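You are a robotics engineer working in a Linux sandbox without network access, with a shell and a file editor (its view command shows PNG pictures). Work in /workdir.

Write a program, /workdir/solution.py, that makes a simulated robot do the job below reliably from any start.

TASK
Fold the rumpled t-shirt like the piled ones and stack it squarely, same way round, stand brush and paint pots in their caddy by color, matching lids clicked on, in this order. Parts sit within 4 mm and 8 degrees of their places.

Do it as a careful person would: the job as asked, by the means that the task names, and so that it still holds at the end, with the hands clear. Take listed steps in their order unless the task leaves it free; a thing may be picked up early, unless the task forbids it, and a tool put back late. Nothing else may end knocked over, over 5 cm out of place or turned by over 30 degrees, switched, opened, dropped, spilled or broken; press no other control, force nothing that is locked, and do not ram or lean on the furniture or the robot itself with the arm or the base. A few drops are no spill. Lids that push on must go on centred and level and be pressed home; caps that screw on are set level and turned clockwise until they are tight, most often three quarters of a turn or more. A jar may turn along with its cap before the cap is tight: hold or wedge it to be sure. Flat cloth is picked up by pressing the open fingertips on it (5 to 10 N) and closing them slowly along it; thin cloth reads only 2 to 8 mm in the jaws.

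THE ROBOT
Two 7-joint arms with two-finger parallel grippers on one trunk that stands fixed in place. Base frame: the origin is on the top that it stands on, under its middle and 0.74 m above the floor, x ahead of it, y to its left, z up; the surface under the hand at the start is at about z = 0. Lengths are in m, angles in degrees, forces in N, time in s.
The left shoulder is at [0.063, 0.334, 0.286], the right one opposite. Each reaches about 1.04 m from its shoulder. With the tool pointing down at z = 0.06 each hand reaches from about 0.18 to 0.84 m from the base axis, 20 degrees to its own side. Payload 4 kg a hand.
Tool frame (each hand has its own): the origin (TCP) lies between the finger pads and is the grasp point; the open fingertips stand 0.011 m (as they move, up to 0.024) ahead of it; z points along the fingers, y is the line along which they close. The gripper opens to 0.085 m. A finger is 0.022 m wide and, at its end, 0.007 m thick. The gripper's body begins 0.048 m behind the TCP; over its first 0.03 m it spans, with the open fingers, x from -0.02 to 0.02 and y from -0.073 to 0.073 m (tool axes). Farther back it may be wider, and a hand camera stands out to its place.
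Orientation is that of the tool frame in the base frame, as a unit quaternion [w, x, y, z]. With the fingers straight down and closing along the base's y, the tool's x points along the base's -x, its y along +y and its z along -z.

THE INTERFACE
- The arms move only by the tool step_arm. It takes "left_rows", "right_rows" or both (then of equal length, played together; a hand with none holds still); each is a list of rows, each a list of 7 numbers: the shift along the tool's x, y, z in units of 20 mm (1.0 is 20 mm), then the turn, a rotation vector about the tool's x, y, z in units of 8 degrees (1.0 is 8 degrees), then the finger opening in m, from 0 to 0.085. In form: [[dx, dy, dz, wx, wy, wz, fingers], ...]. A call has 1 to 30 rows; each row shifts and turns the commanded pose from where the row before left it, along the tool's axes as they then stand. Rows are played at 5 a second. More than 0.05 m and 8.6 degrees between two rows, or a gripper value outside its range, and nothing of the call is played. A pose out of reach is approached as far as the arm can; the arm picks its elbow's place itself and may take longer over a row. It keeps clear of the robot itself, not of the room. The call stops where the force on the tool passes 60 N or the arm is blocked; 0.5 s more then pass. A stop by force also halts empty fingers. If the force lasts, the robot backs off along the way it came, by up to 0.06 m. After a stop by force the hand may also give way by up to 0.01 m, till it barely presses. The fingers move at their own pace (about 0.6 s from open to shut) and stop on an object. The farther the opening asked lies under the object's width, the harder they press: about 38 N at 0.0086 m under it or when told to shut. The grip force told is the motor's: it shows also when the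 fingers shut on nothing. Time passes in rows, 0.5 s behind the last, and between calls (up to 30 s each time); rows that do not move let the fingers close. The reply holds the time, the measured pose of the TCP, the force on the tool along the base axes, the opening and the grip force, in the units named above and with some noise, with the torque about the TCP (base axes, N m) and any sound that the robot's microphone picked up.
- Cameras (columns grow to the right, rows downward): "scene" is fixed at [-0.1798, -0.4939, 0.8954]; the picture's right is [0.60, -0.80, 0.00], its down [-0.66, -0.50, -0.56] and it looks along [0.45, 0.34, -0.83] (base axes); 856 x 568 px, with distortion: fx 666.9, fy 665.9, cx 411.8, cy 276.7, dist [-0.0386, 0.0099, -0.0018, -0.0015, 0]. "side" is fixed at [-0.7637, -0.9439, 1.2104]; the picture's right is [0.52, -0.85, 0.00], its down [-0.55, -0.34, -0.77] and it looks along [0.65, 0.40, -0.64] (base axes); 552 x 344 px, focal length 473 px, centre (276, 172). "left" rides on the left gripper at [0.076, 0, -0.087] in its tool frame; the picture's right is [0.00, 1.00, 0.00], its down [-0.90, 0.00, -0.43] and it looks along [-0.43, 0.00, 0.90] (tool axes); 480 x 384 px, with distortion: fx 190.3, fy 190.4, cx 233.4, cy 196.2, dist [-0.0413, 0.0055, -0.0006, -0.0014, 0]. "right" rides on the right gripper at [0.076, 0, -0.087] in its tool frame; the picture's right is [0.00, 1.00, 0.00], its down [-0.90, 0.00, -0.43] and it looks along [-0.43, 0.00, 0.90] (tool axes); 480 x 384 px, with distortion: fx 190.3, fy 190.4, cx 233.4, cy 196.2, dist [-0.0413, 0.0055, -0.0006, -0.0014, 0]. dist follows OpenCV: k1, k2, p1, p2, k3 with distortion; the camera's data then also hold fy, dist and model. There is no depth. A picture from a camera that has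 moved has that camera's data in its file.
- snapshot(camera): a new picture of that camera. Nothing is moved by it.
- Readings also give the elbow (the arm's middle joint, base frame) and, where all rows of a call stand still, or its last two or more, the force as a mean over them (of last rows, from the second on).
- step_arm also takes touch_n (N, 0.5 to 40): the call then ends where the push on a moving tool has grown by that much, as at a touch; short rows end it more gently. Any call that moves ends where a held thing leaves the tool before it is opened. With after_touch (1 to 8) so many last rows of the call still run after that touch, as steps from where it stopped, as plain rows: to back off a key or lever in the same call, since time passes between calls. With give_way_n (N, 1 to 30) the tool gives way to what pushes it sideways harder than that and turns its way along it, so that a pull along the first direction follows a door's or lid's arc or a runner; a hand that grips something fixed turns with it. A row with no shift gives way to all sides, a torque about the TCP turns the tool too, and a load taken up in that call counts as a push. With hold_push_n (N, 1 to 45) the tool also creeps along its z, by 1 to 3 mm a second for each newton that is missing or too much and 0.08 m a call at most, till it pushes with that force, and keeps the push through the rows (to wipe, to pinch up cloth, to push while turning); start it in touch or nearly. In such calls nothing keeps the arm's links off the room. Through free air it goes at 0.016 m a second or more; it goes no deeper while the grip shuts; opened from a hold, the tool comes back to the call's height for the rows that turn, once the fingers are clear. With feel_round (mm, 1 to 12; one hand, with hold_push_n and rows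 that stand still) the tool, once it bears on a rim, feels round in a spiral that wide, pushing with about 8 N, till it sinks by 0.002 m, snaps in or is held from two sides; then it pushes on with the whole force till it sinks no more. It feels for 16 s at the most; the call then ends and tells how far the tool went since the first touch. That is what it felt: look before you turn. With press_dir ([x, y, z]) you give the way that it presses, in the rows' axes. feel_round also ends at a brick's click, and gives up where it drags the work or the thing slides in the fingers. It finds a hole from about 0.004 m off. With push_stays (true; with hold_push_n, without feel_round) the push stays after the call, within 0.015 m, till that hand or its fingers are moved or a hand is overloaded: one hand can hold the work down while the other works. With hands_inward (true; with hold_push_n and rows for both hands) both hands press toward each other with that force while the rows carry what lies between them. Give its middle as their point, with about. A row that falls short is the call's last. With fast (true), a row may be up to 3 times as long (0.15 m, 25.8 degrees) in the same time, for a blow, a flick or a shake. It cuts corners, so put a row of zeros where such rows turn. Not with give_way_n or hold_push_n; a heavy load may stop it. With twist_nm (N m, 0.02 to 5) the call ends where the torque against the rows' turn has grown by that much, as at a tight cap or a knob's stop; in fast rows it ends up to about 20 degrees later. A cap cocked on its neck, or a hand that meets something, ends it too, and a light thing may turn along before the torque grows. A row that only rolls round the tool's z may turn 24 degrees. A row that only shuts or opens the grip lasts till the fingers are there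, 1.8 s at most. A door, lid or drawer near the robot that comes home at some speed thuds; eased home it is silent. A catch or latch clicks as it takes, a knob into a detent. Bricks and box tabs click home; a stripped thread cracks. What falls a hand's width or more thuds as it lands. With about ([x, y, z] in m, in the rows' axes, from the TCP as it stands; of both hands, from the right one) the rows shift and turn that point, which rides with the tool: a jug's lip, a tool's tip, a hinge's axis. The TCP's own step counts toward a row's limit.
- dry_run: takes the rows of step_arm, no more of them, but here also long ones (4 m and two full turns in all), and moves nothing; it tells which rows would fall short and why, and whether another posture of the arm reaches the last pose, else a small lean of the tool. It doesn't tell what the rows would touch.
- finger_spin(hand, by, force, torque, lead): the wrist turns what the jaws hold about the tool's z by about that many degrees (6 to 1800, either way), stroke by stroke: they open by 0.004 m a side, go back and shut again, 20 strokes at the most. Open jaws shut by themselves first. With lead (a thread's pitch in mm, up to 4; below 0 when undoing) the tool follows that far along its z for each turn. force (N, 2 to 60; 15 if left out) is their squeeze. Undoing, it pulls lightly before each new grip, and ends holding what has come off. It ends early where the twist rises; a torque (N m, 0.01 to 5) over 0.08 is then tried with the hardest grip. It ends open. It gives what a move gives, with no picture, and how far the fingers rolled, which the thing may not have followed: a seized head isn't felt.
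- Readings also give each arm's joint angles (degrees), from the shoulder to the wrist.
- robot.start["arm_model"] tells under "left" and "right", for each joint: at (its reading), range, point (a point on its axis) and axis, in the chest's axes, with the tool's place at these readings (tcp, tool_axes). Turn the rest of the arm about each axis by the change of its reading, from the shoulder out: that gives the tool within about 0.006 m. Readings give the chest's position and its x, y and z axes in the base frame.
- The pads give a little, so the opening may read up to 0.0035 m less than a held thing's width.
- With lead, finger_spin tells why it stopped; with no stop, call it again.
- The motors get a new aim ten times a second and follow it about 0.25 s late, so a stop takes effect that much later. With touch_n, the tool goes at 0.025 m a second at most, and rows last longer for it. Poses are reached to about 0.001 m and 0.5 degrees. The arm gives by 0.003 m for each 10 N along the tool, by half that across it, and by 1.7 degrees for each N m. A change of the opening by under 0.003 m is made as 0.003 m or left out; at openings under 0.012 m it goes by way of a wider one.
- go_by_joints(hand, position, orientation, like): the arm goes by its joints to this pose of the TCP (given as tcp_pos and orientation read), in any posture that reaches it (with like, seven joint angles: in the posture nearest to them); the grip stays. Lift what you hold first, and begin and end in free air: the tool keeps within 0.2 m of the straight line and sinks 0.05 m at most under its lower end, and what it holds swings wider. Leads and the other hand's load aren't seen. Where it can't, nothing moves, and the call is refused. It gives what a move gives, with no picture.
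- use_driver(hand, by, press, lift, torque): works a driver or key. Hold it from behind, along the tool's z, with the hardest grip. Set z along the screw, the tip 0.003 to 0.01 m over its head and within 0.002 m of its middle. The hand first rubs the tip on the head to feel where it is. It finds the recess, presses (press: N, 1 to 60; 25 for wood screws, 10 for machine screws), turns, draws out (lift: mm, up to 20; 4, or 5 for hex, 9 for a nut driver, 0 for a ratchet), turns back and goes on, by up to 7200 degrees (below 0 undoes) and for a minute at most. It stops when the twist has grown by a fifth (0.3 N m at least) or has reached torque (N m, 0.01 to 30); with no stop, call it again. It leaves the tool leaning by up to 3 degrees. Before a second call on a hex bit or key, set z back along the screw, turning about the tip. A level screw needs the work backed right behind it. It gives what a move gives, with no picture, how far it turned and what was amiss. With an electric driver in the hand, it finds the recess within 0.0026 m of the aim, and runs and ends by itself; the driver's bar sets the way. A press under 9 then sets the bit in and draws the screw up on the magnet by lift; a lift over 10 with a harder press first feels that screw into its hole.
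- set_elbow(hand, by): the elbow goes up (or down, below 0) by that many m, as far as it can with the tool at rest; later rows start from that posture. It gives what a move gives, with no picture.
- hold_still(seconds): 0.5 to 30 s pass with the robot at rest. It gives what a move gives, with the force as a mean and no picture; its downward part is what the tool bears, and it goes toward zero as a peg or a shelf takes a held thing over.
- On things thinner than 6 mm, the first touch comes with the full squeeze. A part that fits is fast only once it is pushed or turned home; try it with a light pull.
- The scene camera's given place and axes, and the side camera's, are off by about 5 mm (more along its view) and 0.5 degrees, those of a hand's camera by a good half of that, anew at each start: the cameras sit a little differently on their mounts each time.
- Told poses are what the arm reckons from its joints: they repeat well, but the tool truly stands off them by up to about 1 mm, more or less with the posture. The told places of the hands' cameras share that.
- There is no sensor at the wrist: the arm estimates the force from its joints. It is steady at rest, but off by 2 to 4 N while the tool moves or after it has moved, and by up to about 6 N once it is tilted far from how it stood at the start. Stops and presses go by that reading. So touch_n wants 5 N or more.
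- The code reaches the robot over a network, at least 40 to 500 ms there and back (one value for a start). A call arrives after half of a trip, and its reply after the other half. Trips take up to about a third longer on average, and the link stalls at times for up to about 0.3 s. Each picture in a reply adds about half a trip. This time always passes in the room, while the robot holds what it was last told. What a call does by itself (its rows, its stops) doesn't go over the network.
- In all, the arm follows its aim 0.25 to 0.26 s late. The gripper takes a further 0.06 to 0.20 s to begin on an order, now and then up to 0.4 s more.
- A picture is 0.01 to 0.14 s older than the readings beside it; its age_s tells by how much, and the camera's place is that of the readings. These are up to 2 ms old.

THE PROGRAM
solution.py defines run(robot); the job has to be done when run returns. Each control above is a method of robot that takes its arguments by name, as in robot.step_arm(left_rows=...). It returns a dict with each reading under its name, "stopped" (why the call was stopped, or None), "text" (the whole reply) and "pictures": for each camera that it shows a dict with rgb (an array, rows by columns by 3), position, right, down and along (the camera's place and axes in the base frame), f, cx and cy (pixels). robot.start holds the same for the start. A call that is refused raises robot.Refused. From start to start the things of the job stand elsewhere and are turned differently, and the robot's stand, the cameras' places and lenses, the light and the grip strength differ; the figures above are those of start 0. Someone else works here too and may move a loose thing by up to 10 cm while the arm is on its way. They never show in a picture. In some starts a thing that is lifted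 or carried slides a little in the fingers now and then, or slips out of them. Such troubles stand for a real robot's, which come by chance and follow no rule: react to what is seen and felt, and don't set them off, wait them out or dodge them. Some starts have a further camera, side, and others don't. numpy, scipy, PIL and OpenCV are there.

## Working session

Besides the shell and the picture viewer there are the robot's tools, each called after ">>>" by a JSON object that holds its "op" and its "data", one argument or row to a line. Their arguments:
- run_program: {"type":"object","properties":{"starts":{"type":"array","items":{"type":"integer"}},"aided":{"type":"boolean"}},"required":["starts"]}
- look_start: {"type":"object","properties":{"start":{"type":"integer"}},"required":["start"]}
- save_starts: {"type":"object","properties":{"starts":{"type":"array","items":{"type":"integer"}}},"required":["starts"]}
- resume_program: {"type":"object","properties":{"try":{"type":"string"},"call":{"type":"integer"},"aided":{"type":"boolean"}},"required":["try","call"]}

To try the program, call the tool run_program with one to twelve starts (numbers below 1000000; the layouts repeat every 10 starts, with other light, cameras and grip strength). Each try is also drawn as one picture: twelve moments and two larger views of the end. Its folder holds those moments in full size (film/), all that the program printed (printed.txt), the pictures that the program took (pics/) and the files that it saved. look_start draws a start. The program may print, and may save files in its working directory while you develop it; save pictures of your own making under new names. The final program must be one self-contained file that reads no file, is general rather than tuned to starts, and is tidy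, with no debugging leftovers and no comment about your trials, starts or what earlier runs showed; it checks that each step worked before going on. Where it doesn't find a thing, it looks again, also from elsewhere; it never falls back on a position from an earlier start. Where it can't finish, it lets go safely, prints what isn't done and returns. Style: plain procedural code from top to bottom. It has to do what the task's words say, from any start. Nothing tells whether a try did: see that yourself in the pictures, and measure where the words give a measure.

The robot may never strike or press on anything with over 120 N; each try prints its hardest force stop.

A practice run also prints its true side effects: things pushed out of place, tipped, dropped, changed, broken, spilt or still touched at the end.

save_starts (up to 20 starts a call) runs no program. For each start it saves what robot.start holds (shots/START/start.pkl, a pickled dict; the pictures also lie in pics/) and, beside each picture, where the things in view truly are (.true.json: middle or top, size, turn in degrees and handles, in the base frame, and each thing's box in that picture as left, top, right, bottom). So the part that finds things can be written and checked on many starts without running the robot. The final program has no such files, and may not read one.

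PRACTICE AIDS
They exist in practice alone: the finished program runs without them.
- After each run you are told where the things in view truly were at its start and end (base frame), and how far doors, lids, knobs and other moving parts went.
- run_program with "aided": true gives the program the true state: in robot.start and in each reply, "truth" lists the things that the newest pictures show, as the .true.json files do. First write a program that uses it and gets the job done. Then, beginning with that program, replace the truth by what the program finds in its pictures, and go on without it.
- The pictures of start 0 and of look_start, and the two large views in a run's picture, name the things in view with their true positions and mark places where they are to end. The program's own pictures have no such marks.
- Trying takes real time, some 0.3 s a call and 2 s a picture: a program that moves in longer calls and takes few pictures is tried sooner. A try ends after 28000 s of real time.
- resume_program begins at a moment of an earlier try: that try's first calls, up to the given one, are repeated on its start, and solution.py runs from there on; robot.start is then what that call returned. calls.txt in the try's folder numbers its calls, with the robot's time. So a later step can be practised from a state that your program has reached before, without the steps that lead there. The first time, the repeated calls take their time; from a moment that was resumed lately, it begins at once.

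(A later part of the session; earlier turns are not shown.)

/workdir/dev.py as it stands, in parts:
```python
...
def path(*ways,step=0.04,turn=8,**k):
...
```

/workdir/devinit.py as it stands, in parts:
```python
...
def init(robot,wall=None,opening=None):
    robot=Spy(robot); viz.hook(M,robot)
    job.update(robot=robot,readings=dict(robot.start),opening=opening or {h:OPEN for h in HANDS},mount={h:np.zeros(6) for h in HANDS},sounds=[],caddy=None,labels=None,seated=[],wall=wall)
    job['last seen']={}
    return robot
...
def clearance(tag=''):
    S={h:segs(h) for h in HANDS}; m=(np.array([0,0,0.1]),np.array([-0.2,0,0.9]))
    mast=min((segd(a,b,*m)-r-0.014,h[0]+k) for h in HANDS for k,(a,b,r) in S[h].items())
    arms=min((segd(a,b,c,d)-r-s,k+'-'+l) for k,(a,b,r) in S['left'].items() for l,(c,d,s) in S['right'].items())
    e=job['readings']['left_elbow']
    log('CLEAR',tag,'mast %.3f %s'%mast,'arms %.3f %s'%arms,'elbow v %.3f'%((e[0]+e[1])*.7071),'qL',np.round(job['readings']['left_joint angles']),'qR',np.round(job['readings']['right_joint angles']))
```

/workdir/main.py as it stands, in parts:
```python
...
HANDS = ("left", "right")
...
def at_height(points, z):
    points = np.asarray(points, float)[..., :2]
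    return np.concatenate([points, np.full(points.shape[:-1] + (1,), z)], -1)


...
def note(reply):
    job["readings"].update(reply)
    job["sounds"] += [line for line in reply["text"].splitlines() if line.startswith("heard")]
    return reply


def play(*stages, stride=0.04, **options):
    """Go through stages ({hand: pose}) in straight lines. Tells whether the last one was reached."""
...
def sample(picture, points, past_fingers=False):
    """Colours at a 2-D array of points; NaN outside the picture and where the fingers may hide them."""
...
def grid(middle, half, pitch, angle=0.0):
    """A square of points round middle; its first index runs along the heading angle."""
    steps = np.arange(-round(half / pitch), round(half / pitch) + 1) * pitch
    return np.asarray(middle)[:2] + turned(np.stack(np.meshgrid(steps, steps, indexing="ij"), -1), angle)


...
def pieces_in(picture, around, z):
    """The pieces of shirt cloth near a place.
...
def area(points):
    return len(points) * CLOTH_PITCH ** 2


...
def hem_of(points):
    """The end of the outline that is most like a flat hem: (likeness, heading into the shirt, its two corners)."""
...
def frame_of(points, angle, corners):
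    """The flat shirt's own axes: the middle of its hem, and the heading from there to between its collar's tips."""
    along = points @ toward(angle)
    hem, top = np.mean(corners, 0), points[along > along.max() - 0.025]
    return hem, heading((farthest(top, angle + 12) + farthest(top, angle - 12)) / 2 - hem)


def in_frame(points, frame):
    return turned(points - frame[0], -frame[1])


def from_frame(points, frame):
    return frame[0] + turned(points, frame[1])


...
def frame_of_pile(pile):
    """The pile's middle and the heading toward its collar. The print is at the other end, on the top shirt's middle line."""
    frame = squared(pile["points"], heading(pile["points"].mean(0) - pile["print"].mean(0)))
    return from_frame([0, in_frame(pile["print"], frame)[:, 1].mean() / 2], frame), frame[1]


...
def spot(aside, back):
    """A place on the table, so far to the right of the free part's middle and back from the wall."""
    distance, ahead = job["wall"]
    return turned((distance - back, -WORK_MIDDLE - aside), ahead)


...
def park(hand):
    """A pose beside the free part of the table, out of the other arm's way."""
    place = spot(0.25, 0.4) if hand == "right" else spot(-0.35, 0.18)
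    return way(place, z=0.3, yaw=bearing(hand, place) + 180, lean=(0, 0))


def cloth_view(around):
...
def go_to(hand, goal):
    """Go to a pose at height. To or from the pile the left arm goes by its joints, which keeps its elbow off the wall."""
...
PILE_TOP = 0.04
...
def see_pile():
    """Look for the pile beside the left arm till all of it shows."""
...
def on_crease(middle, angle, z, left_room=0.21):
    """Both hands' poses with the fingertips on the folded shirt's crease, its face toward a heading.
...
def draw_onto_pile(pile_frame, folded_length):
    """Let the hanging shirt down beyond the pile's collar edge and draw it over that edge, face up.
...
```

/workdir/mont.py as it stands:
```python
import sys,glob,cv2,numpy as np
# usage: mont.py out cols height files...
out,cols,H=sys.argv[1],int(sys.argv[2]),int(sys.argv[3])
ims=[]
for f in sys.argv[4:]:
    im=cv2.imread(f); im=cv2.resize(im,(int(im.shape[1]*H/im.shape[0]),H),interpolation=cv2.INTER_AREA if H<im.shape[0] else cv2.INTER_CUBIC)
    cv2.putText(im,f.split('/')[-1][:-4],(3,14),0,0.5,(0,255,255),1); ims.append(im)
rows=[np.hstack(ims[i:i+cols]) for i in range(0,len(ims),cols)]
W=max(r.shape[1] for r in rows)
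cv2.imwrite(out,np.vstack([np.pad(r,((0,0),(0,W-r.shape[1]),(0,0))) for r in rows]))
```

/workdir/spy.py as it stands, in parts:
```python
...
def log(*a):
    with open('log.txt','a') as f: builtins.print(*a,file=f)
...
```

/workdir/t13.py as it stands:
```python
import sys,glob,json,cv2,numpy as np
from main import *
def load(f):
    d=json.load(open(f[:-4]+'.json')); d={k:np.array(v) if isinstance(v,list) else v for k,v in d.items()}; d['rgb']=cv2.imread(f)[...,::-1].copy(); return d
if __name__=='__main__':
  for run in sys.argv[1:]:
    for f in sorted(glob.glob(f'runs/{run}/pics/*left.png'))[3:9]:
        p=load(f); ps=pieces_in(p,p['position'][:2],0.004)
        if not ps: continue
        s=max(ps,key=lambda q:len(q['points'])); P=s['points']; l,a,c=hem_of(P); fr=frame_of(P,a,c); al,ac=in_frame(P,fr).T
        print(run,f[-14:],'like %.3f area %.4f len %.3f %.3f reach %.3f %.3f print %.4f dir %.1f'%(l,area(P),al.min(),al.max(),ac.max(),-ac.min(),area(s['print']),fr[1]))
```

View /workdir/v/a.png

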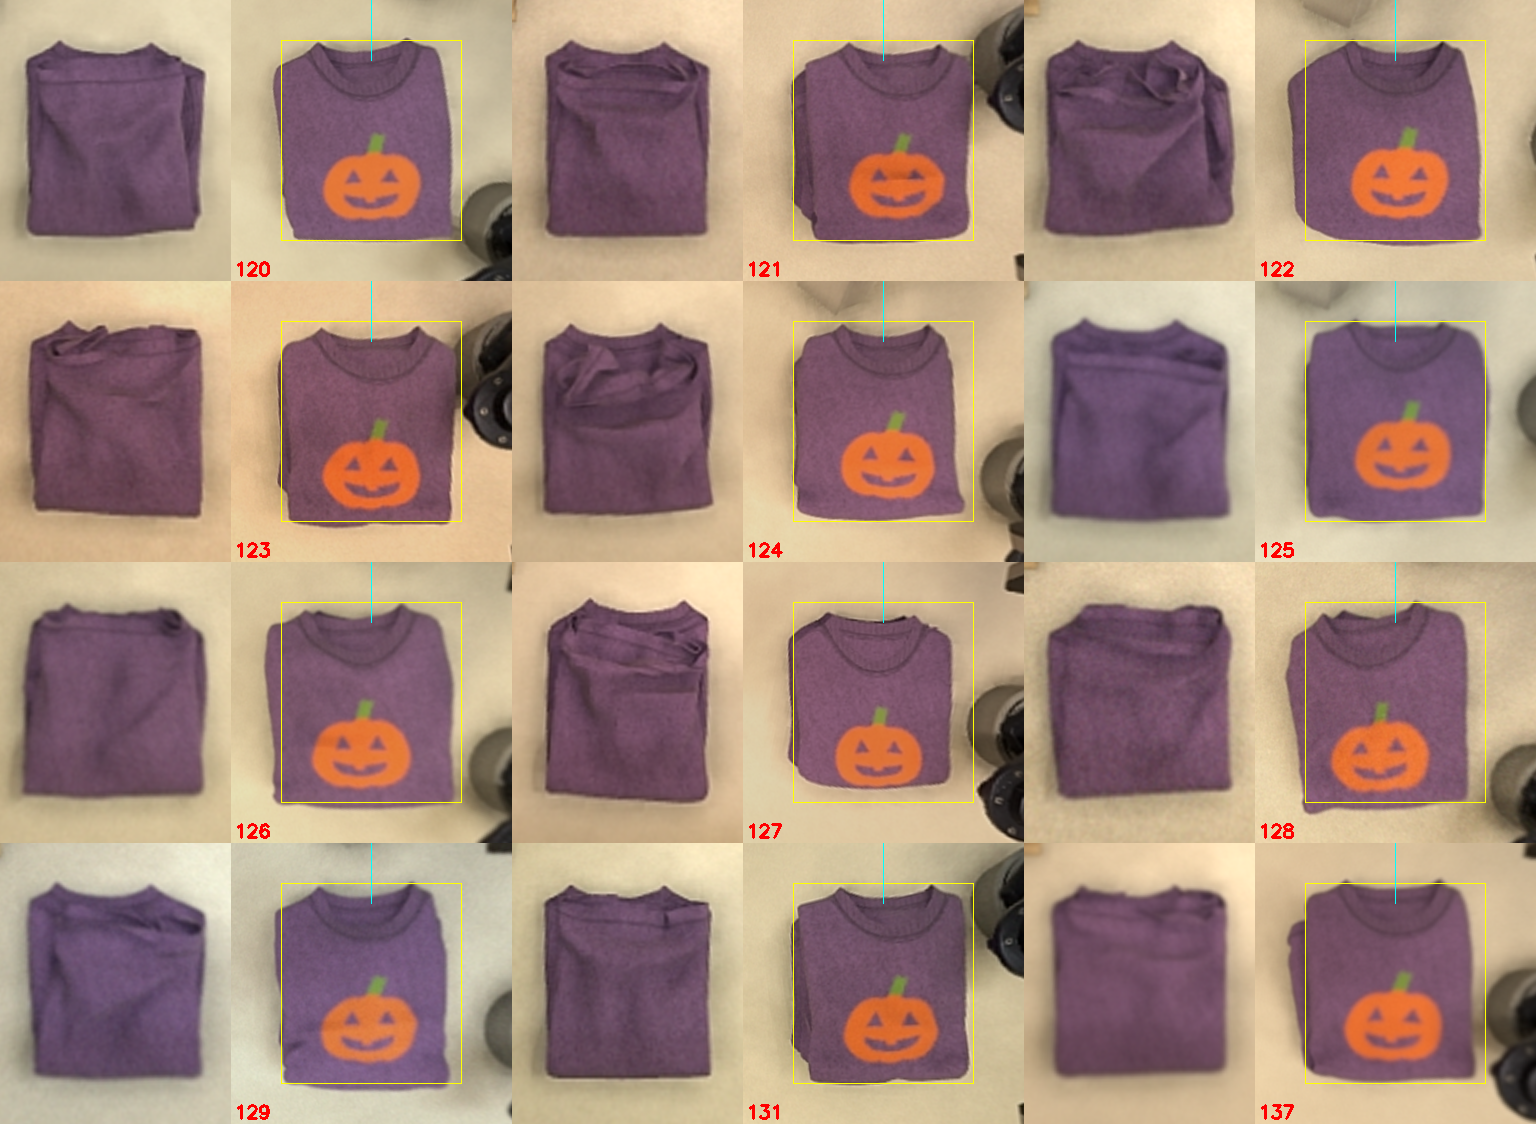

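```bash
cd /workdir; cat > seq2.py <<'EOF'
# usage: seq2.py out H cols run... : top views of all left pictures
import sys,glob,cv2,numpy as np
from t13 import *
out,H,C=sys.argv[1],int(sys.argv[2]),int(sys.argv[3]); r=[]
for run in sys.argv[4:]:
    for f in sorted(glob.glob(f'runs/{run}/pics/*left.png'))[2:]:
        p=load(f); c=p['position'][:2]+p['along'][:2]*0.2
        P=grid(c,0.29,0.58/H,45)[::-1,::-1][:H,:H]
        im=np.nan_to_num(sample(p,at_height(P,0.004),True)); im=(im*min(2.2,190/np.percentile(im,70))).clip(0,255).astype(np.uint8)[...,::-1].copy()
        cv2.putText(im,run.split('start')[1]+'.'+f.split('/')[-1][:3],(2,H-4),0,0.45,(0,0,255),1); r.append(im)
    r+=[r[0]*0]*(-len(r)%C)
cv2.imwrite(out,np.vstack([np.hstack(r[i:i+C]) for i in range(0,len(r),C)]))
EOF
python seq2.py v/a.png 200 9 047_start124 047_start127 047_start128; tail -22 runs/047_start127/calls.txt
```

```text
164 442.4 s step_arm
165 445.2 s step_arm
166 448.3 s step_arm
167 448.4 s snapshot
168 451.8 s go_by_joints
169 455.8 s go_by_joints
170 457.2 s step_arm
171 457.3 s snapshot
172 458.6 s go_by_joints
173 463.7 s go_by_joints
174 466.8 s step_arm
175 470.1 s step_arm
176 470.2 s snapshot
177 471.6 s set_elbow
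178 476.5 s step_arm
179 478.4 s step_arm
180 482.0 s step_arm
181 487.2 s step_arm
182 491.9 s step_arm
183 495.4 s step_arm
184 496.9 s step_arm
185 497.8 s step_arm
```

View /workdir/v/a.png

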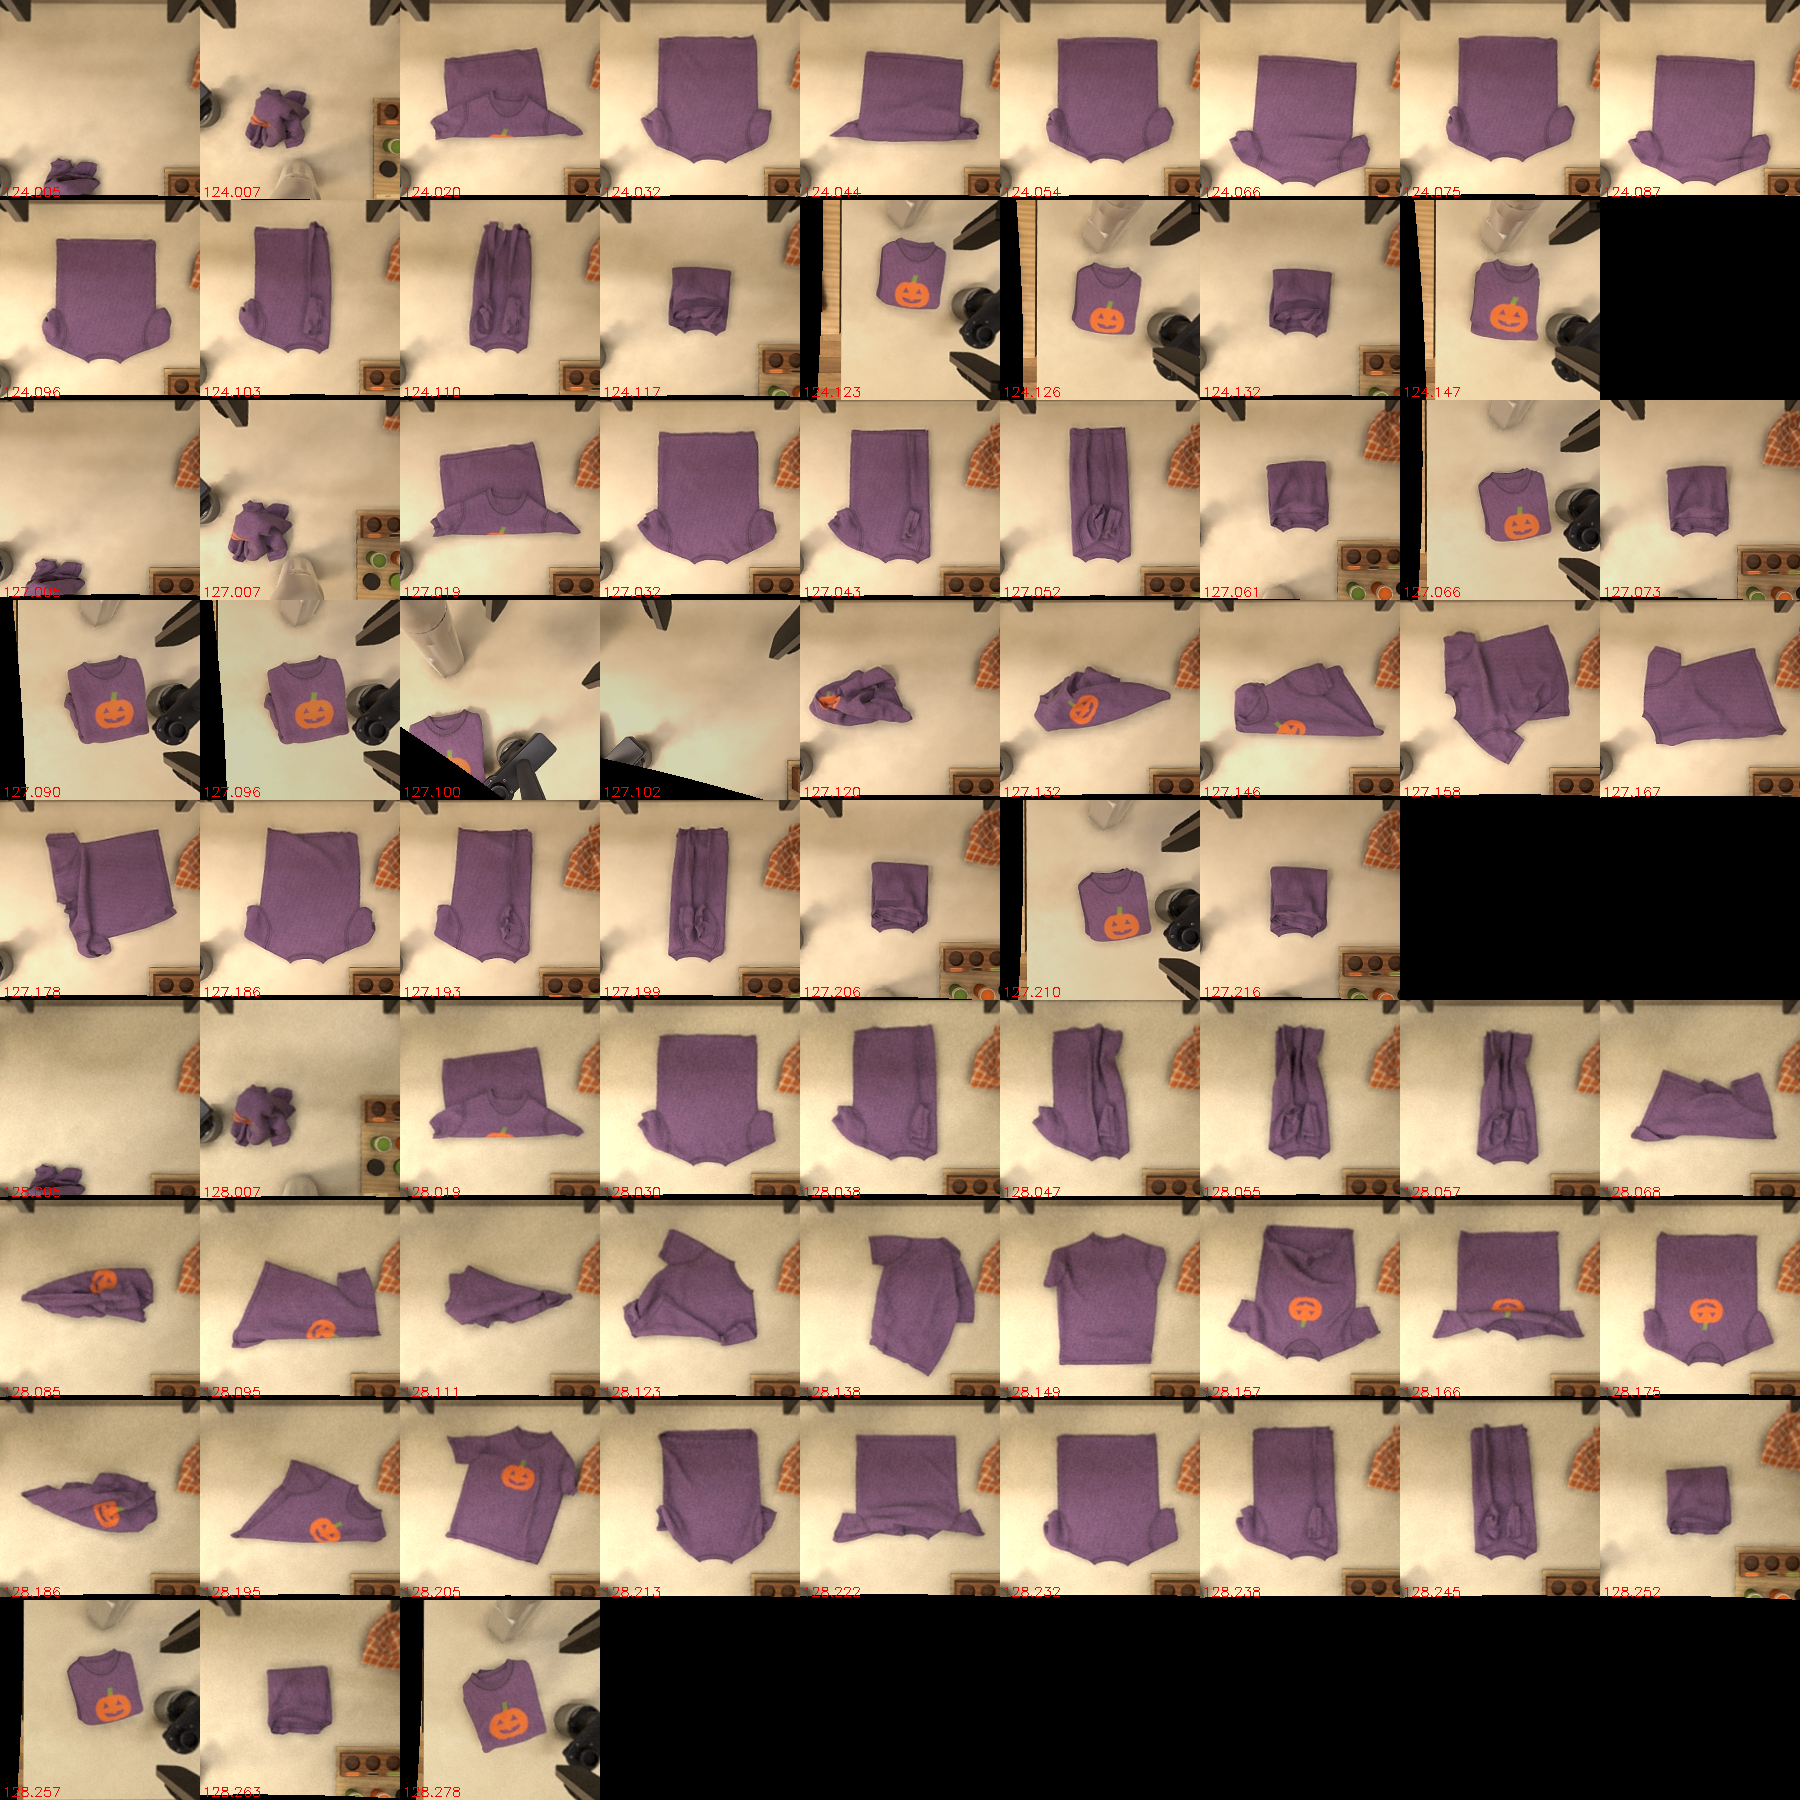

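View /workdir/runs/047_start127/film.png

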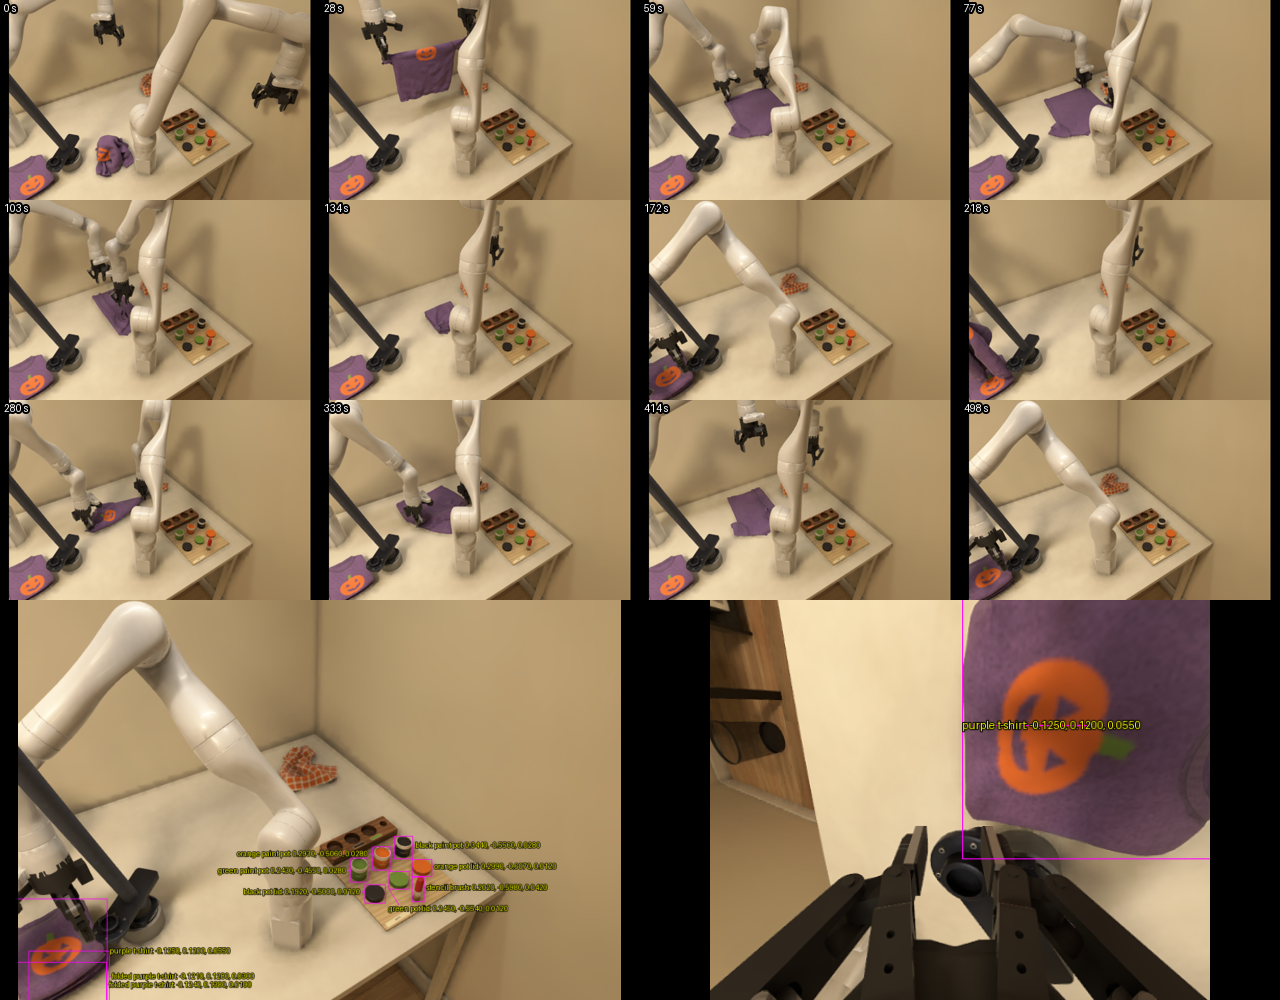

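```bash
cd /workdir; cat > t20.py <<'EOF'
import sys,glob,cv2,numpy as np
from t13 import *
def tile(p,fr,z,hl,hw,res=0.001):
    a=np.arange(hl,-hl,-res); b=np.arange(hw,-hw,-res)
    P=from_frame(np.stack(np.meshgrid(a,b,indexing='ij'),-1),fr)
    im=np.nan_to_num(sample(p,at_height(P,z),True)); im=(im*min(2.5,215/np.percentile(im,80))).clip(0,255).astype(np.uint8).copy()
    for s in (-1,1): cv2.line(im,(len(b)//2+s*int(0.088/res),0),(len(b)//2+s*int(0.088/res),len(a)),(0,255,0),1)
    return im
def sh(run,n):
    p=load(f'runs/{run}/pics/{n:03d}_left.png'); ps=[q for q in pieces_in(p,p['position'][:2],0.004) if q['points'].mean(0)[0]>0.1]; return p,max(ps,key=lambda q:len(q['points']))
if __name__=='__main__':
  ims=[]
  for run,flats,after in (('047_start124',(32,54,75,96),(103,110)),('047_start128',(30,),(38,47)),('047_start127',(32,),(43,52,61))):
    for n in flats:
        p,s=sh(run,n); P=s['points']; l,a,c=hem_of(P); fr=frame_of(P,a,c); al,ac=in_frame(P,fr).T
        print(run,n,'like %.3f len %.3f reach %.3f %.3f'%(l,np.ptp(al),ac.max(),-ac.min()))
    f0=(from_frame([0.2,0],fr),fr[1])
    for n in (flats[-1],)+after:
        p,s=sh(run,n); Q=in_frame(s['points'],fr); print('  ',n,Q.min(0).round(3),Q.max(0).round(3)); ims.append(tile(p,f0,0.004,0.23,0.17,0.001))
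  cv2.imwrite('v/a.png',np.vstack([np.hstack(ims[:5]),np.hstack(ims[5:])])[...,::-1])
EOF
python t20.py; cat > solution.py <<'EOF'
import sys; sys.path.insert(0,'/workdir')
from devinit import *
def run(robot):
    robot=init(robot,wall=(0.478,44))
    pile=see_pile(); fr=frame_of_pile(pile); log('RES frame',fr)
    go_to('left',park('left'))
    for by in (0,-0.04,-0.1,0.2):
        cloth_view(spot(0,0.29))
        if by: note(robot.set_elbow(hand='right',by=by))
        st=on_crease(spot(0,0.33),45,0.25)
        for h in HANDS: st[h][6]=0
        play(st)
        try: log('RES',by,draw_onto_pile(fr,0.198))
        except RuntimeError as e:
            log('RES',by,e); clearance(); return
EOF
```

```text
047_start124 32 like 0.970 len 0.363 reach 0.178 0.194
047_start124 54 like 0.969 len 0.357 reach 0.190 0.173
047_start124 75 like 0.966 len 0.356 reach 0.193 0.174
047_start124 96 like 0.975 len 0.353 reach 0.189 0.179
   96 [-0.005 -0.179] [0.348 0.189]
   103 [-0.03  -0.176] [0.342 0.086]
   110 [-0.031 -0.085] [0.34  0.088]
047_start128 30 like 0.970 len 0.376 reach 0.190 0.202
   30 [-0.006 -0.202] [0.37 0.19]
   38 [-0.016 -0.196] [0.367 0.104]
   47 [-0.024 -0.192] [0.366 0.082]
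047_start127 32 like 0.986 len 0.382 reach 0.190 0.206
   32 [-0.005 -0.206] [0.377 0.19 ]
   43 [-0.01  -0.206] [0.376 0.085]
   52 [-0.012 -0.086] [0.373 0.084]
   61 [ 0.162 -0.085] [0.361 0.087]
```

View /workdir/v/a.png

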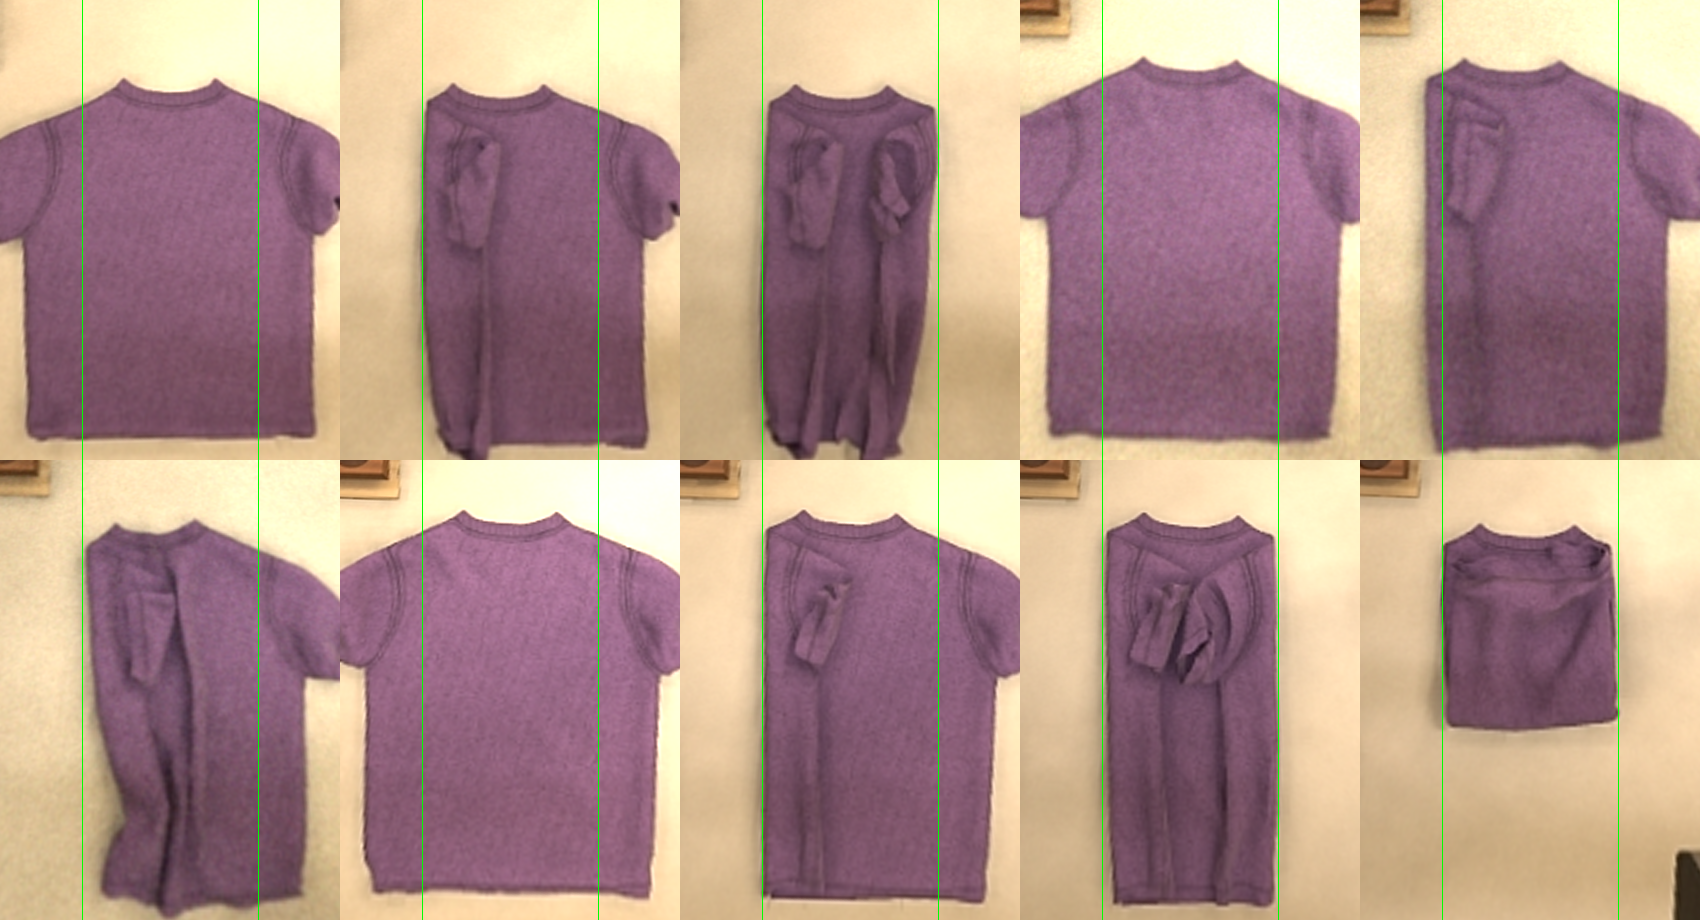

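>>> {"op": "run_program", "data": {
  "starts": [127]
}}

```text
start 127: the program ran to its end; ended at 146 s after 45 calls; force stops 0; side effects: none; picture: runs/048_start127/film.png
truly, at the start (base frame, m): purple t-shirt middle [0.069, -0.169, 0.032], its own corners (two of the hem, then the upper outer ends) [[0.023, -0.251, 0.004], [0.091, -0.201, 0.001], [0.172, -0.167, 0.003], [-0.018, -0.134, 0.009]], the middle of its top edge [0.094, -0.082, 0.01], 22% lying open; orange paint pot middle [0.293, -0.506, 0.028], turned -45.0 degrees; black paint pot middle [0.344, -0.556, 0.028], turned -45.0 degrees; green paint pot middle [0.243, -0.455, 0.028], turned -45.0 degrees; stencil brush middle [0.202, -0.598, 0.042], turned -45.0 degrees; orange pot lid middle [0.299, -0.607, 0.012], turned -45.0 degrees; black pot lid middle [0.192, -0.5, 0.012], turned -45.0 degrees; green pot lid middle [0.245, -0.554, 0.012], turned -45.0 degrees; paint board middle [0.286, -0.513, 0.003], turned -45.0 degrees; orange napkin middle [0.666, -0.219, 0.014], its own corners [[0.731, -0.228, 0.001], [0.711, -0.136, 0.004], [0.562, -0.237, 0.001], [0.702, -0.329, 0.001]], 34% lying open
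truly, at the end (base frame, m): purple t-shirt middle [0.069, -0.169, 0.032], its own corners (two of the hem, then the upper outer ends) [[0.023, -0.251, 0.004], [0.091, -0.201, 0.001], [0.172, -0.167, 0.003], [-0.018, -0.134, 0.009]], the middle of its top edge [0.094, -0.082, 0.01], 22% lying open; orange paint pot middle [0.293, -0.506, 0.028], turned -45.0 degrees; black paint pot middle [0.344, -0.556, 0.028], turned -45.0 degrees; green paint pot middle [0.243, -0.455, 0.028], turned -45.0 degrees; stencil brush middle [0.202, -0.598, 0.042], turned -45.0 degrees; orange pot lid middle [0.299, -0.607, 0.012], turned -45.0 degrees; black pot lid middle [0.192, -0.5, 0.012], turned -45.0 degrees; green pot lid middle [0.245, -0.554, 0.012], turned -45.0 degrees; folded purple t-shirt middle [-0.121, 0.128, 0.03], turned -36.0 degrees; folded purple t-shirt middle [-0.124, 0.138, 0.01], turned -39.0 degrees
```

```bash
cd /workdir; cut -c1-420 runs/048_start127/log.txt | sed -n 1,60p
```

```text
#1 t=3.5 rt=3 {'hand': 'left'} l[0.218, 0.1786, 0.3726] F[1.4, -2.6, 0.4] o=0.0851/0.0 q3=3 ev=0.29  
#2 t=8.2 rt=6 {'hand': 'left'} l[-0.1068, 0.194, 0.3723] F[0.4, -1.6, 0.6] o=0.0851/0.0 q3=-3 ev=0.37  
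#3 t=9.4 rt=8  l[-0.1432, 0.1647, 0.28] F[0.2, -0.2, 0.7] o=0.0851/0.1 q3=-5 ev=0.30  
#4 snap left
MAP 1
RES frame (array([-0.1184,  0.1252]), np.float64(54.32359313964844))
#5 t=10.8 rt=10 {'hand': 'left'} l[-0.1068, 0.1945, 0.2803] F[-0.1, -0.3, 0.8] o=0.0851/0.1 q3=-5 ev=0.36  
#6 t=15.9 rt=14 {'hand': 'left'} l[0.233, 0.1942, 0.2797] F[0.0, 0.4, 1.2] o=0.0851/0.1 q3=2 ev=0.28  
#7 t=18.9 rt=18  l[0.2008, 0.2221, 0.3004] F[-0.1, -1.5, 0.1] o=0.0851/0.0 q3=-10 ev=0.23  
#8 t=24.7 rt=22  l[0.3582, -0.1119, 0.3998] F[-0.1, -1.6, 1.3] o=0.0851/0.1 q3=-28 ev=0.28 r[0.4592, -0.364, 0.3003] F[0.1, -2.2, -0.9] o=0.0851/0.1 q3=-12 ev=-0.14  
#9 snap left
#10 t=26.3 rt=25 {'hand': 'left', 'by': 0.2} l[0.3583, -0.1117, 0.4007] F[-1.1, -1.7, 0.9] o=0.0851/0.0 q3=-13 ev=0.26  ['left SHORT: row 1']
#11 t=30.5 rt=28  l[0.2896, -0.0895, 0.2761] F[-0.5, 0.0, 1.7] o=0.0/29.2 q3=-30 ev=0.29 r[0.3813, -0.1808, 0.2775] F[-0.1, -2.8, 0.2] o=0.0/26.2 q3=-46 ev=-0.14  
#12 t=36.3 rt=34  l[-0.0975, 0.2681, 0.277] F[0.3, -1.5, 0.8] o=0.0/28.9 q3=-70 ev=0.31 r[0.0139, 0.1954, 0.2745] F[0.7, -2.0, -0.9] o=0.0/26.4 q3=-47 ev=0.00  
#13 t=40.9 rt=40  l[-0.2137, 0.1106, 0.0789] F[-0.1, -1.3, 2.4] o=0.0/28.6 q3=-103 ev=0.13 r[-0.1042, 0.0397, 0.0754] F[-1.4, -1.8, -1.2] o=0.0/26.4 q3=-42 ev=0.07  
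#14 t=43.9 rt=42  l[-0.2296, 0.0911, 0.1466] F[0.0, -0.2, 0.2] o=0.0347/0.0 q3=-97 ev=0.14 r[-0.1193, 0.0223, 0.1432] F[0.1, -0.7, -1.5] o=0.0347/0.1 q3=-46 ev=0.04  
#15 t=48.7 rt=47  l[0.0809, 0.114, 0.277] F[0.4, 0.1, 1.3] o=0.0347/0.1 q3=-43 ev=0.29 r[0.1771, 0.0251, 0.2756] F[1.2, -4.0, -1.5] o=0.0347/0.0 q3=-58 ev=-0.10  
RES 0 True
#16 t=52.9 rt=50  l[0.3594, -0.1124, 0.3986] F[0.0, -0.8, 0.2] o=0.0851/0.1 q3=-23 ev=0.28 r[0.4593, -0.3642, 0.2978] F[1.4, -1.7, -0.5] o=0.0347/0.0 q3=-16 ev=-0.15  
#17 snap left
#18 t=55.6 rt=54 {'hand': 'right', 'by': -0.04} r[0.4588, -0.3635, 0.2977] F[1.6, -3.0, -0.4] o=0.0347/0.0 q3=-71 ev=-0.22  
#19 t=60.0 rt=59  l[0.2892, -0.0882, 0.2766] F[1.1, 0.3, 2.5] o=0.0/27.0 q3=-43 ev=0.31 r[0.3827, -0.1805, 0.2758] F[-0.5, -2.5, -2.2] o=0.0/28.6 q3=-106 ev=-0.13  
#20 t=65.8 rt=68  l[-0.0966, 0.2683, 0.2744] F[-0.3, 0.3, 1.7] o=0.0/26.5 q3=-64 ev=0.28 r[0.0135, 0.193, 0.2769] F[0.5, -2.4, -2.1] o=0.0/28.9 q3=-75 ev=0.08  
#21 t=71.1 rt=75  l[-0.2142, 0.1118, 0.0786] F[1.8, 1.4, 3.0] o=0.0/27.1 q3=-93 ev=0.13 r[-0.104, 0.0406, 0.0754] F[2.4, -0.7, -0.7] o=0.0/28.8 q3=-63 ev=0.14  
#22 t=74.1 rt=79  l[-0.2287, 0.091, 0.1473] F[-0.9, 0.1, -0.1] o=0.0347/0.0 q3=-88 ev=0.13 r[-0.1195, 0.022, 0.144] F[1.9, -1.4, -0.9] o=0.0347/0.0 q3=-70 ev=0.12  
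#23 t=78.3 rt=84  l[0.0801, 0.1148, 0.2758] F[-0.6, 2.3, -0.3] o=0.0347/0.1 q3=-49 ev=0.26 r[0.1762, 0.0246, 0.2767] F[1.1, -2.9, -0.9] o=0.0347/0.1 q3=-96 ev=0.00  
RES -0.04 True
#24 t=82.5 rt=89  l[0.358, -0.1129, 0.4004] F[-0.7, -0.9, 0.5] o=0.0851/0.1 q3=-37 ev=0.30 r[0.4579, -0.3643, 0.299] F[0.8, -0.5, -1.1] o=0.0347/0.0 q3=-69 ev=-0.22  
#25 snap left
#26 t=83.8 rt=92 {'hand': 'left', 'by': 0.2} l[0.3585, -0.1124, 0.4002] F[0.5, -0.6, 1.1] o=0.0851/0.0 q3=-31 ev=0.29  ['left SHORT: row 1']
#27 t=85.1 rt=94 {'hand': 'left', 'by': 0.2} l[0.3585, -0.1123, 0.4002] F[0.8, -1.1, 0.8] o=0.0851/0.0 q3=-19 ev=0.27  ['left SHORT: row 1']
#28 t=87.0 rt=95 {'hand': 'right', 'by': 0.2} r[0.4581, -0.3638, 0.2994] F[0.5, -1.6, -0.6] o=0.0347/0.2 q3=-40 ev=-0.18  ['right SHORT: row 1']
#29 t=88.5 rt=97 {'hand': 'right', 'by': 0.2} r[0.4582, -0.3635, 0.2994] F[0.7, -1.5, -0.5] o=0.0347/0.1 q3=-20 ev=-0.15  ['right SHORT: row 1']
#30 t=91.7 rt=100 {'hand': 'right', 'by': -0.1} r[0.4578, -0.3633, 0.2992] F[-0.6, -1.5, -1.2] o=0.0347/0.0 q3=-93 ev=-0.25  
#31 t=95.9 rt=107  l[0.2896, -0.0878, 0.2762] F[1.4, 0.2, 0.9] o=0.0/25.0 q3=-38 ev=0.31 r[0.3832, -0.1808, 0.2761] F[0.9, -2.1, -0.9] o=0.0/28.5 q3=-116 ev=-0.10  
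#32 t=101.0 rt=114  l[-0.0969, 0.2693, 0.2736] F[1.0, -2.7, 0.7] o=0.0/25.1 q3=-66 ev=0.30 r[0.014, 0.1956, 0.2746] F[0.3, -3.0, -1.3] o=0.0/28.7 q3=-84 ev=0.11  
#33 t=105.7 rt=121  l[-0.2127, 0.1107, 0.0778] F[1.6, 1.0, 0.6] o=0.0/26.1 q3=-98 ev=0.13 r[-0.1044, 0.0413, 0.0744] F[0.2, -0.4, 0.0] o=0.0/28.9 q3=-72 ev=0.16  
#34 t=108.6 rt=124  l[-0.2282, 0.0916, 0.1475] F[-0.8, -0.6, -0.8] o=0.0347/0.2 q3=-91 ev=0.13 r[-0.1188, 0.0223, 0.1443] F[0.9, -1.5, -1.6] o=0.0347/0.1 q3=-78 ev=0.15  
#35 t=114.5 rt=131  l[0.0807, 0.1124, 0.2762] F[-0.1, -1.0, 1.4] o=0.0347/0.2 q3=-48 ev=0.27 r[0.1773, 0.0225, 0.2763] F[-1.4, -0.7, -2.0] o=0.0347/0.1 q3=-122 ev=0.14  
RES -0.1 True
#36 t=118.7 rt=135  l[0.3582, -0.1126, 0.4002] F[0.7, 0.5, 1.0] o=0.0851/0.0 q3=-33 ev=0.29 r[0.4585, -0.3643, 0.2995] F[-0.4, -1.5, -1.9] o=0.0347/0.1 q3=-104 ev=-0.24  
#37 snap left
#38 t=120.2 rt=137 {'hand': 'left', 'by': 0.2} l[0.3579, -0.1117, 0.4011] F[0.4, 0.4, 1.3] o=0.0851/0.1 q3=-22 ev=0.27  ['left SHORT: row 1']
#39 t=123.6 rt=140 {'hand': 'right', 'by': 0.2} r[0.4583, -0.3628, 0.2989] F[0.2, -0.4, 1.2] o=0.0347/0.0 q3=-24 ev=-0.16  ['right SHORT: row 1']
#40 t=124.5 rt=141 {'hand': 'right', 'by': 0.2} r[0.4583, -0.3629, 0.2988] F[0.2, -0.4, 1.2] o=0.0347/0.1 q3=-24 ev=-0.16  ['right SHORT: row 1']
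#41 t=128.7 rt=146  l[0.2885, -0.0881, 0.2762] F[0.1, 0.3, 1.2] o=0.0/25.7 q3=-41 ev=0.31 r[0.3819, -0.1816, 0.2775] F[0.1, -0.2, -1.9] o=0.0/28.8 q3=-58 ev=-0.15  
#42 t=133.9 rt=150  l[-0.0966, 0.2682, 0.2743] F[0.4, -1.6, 0.9] o=0.0/25.9 q3=-66 ev=0.29 r[0.0119, 0.1952, 0.277] F[1.1, -1.1, -1.8] o=0.0/29.0 q3=-50 ev=0.01  
#43 t=138.6 rt=155  l[-0.2133, 0.1109, 0.0785] F[-1.2, 0.0, 0.6] o=0.0/25.8 q3=-96 ev=0.13 r[-0.1034, 0.04, 0.0755] F[1.0, -1.0, -0.8] o=0.0/29.0 q3=-44 ev=0.07  
#44 t=141.5 rt=157  l[-0.229, 0.0917, 0.1476] F[0.7, 0.6, 0.5] o=0.0347/0.1 q3=-90 ev=0.13 r[-0.1187, 0.023, 0.1435] F[-0.3, 0.2, -1.4] o=0.0347/0.0 q3=-49 ev=0.05  
#45 t=145.5 rt=161  l[0.0809, 0.1149, 0.2769] F[-0.6, 1.1, -0.6] o=0.0347/0.0 q3=-48 ev=0.27 r[0.1765, 0.0236, 0.2778] F[-0.6, -0.6, -2.1] o=0.0347/0.2 q3=-64 ev=-0.10  
RES 0.2 True
```

```bash
cd /workdir; ls runs/047_start127/film runs/047_start127 | head -40; ls runs/047_start127/pics | tail -5; python - <<'EOF'
from t13 import *
for n in (66,210):
    p=load(f'runs/047_start127/pics/{n:03d}_left.png')
    pile=max([q for q in pieces_in(p,(-0.13,0.15),PILE_TOP-0.008) if len(q['print'])],key=lambda q:len(q['points'])); print(frame_of_pile(pile))
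    if n==66: fr=frame_of_pile(pile)
p=load('runs/047_start127/pics/090_left.png'); st=max(pieces_in(p,fr[0],0.058),key=lambda q:len(q['points'])); o=in_frame(st['points'],fr); c=in_frame(st['creases'],fr)
print(o.min(0),o.max(0),area(c[c[:,0]<0.03]),area(st['print'])/area(pile['print']))
P=grid(fr[0],0.14,0.0005,fr[1])[::-1,::-1]
im=np.nan_to_num(sample(p,at_height(P,0.058),True)); im=(im*min(2.2,220/np.percentile(im,80))).clip(0,255).astype(np.uint8).copy()
cv2.rectangle(im,(280-180,280-200),(280+180,280+200),(255,255,0),1); cv2.imwrite('v/b.png',im[...,::-1])
EOF
python mont.py v/a.png 2 560 v/b.png $(ls runs/047_start127/film/*.png | tail -1)
```

```text
runs/047_start127:
calls.txt
film
film.png
pics
printed.txt
solution.py

runs/047_start127/film:
00_0s.png
01_28s.png
02_59s.png
03_77s.png
04_103s.png
05_134s.png
06_172s.png
07_218s.png
08_280s.png
09_333s.png
10_414s.png
11_498s.png
206_left.png
210_left.json
210_left.png
216_left.json
216_left.png
(array([-0.11823871,  0.12490851]), np.float64(54.1623420715332))
(array([-0.11823434,  0.12539902]), np.float64(54.32359313964844))
[-0.10032156 -0.08962509] [0.10077194 0.11101802] 0.0004375 1.0941176470588234
```

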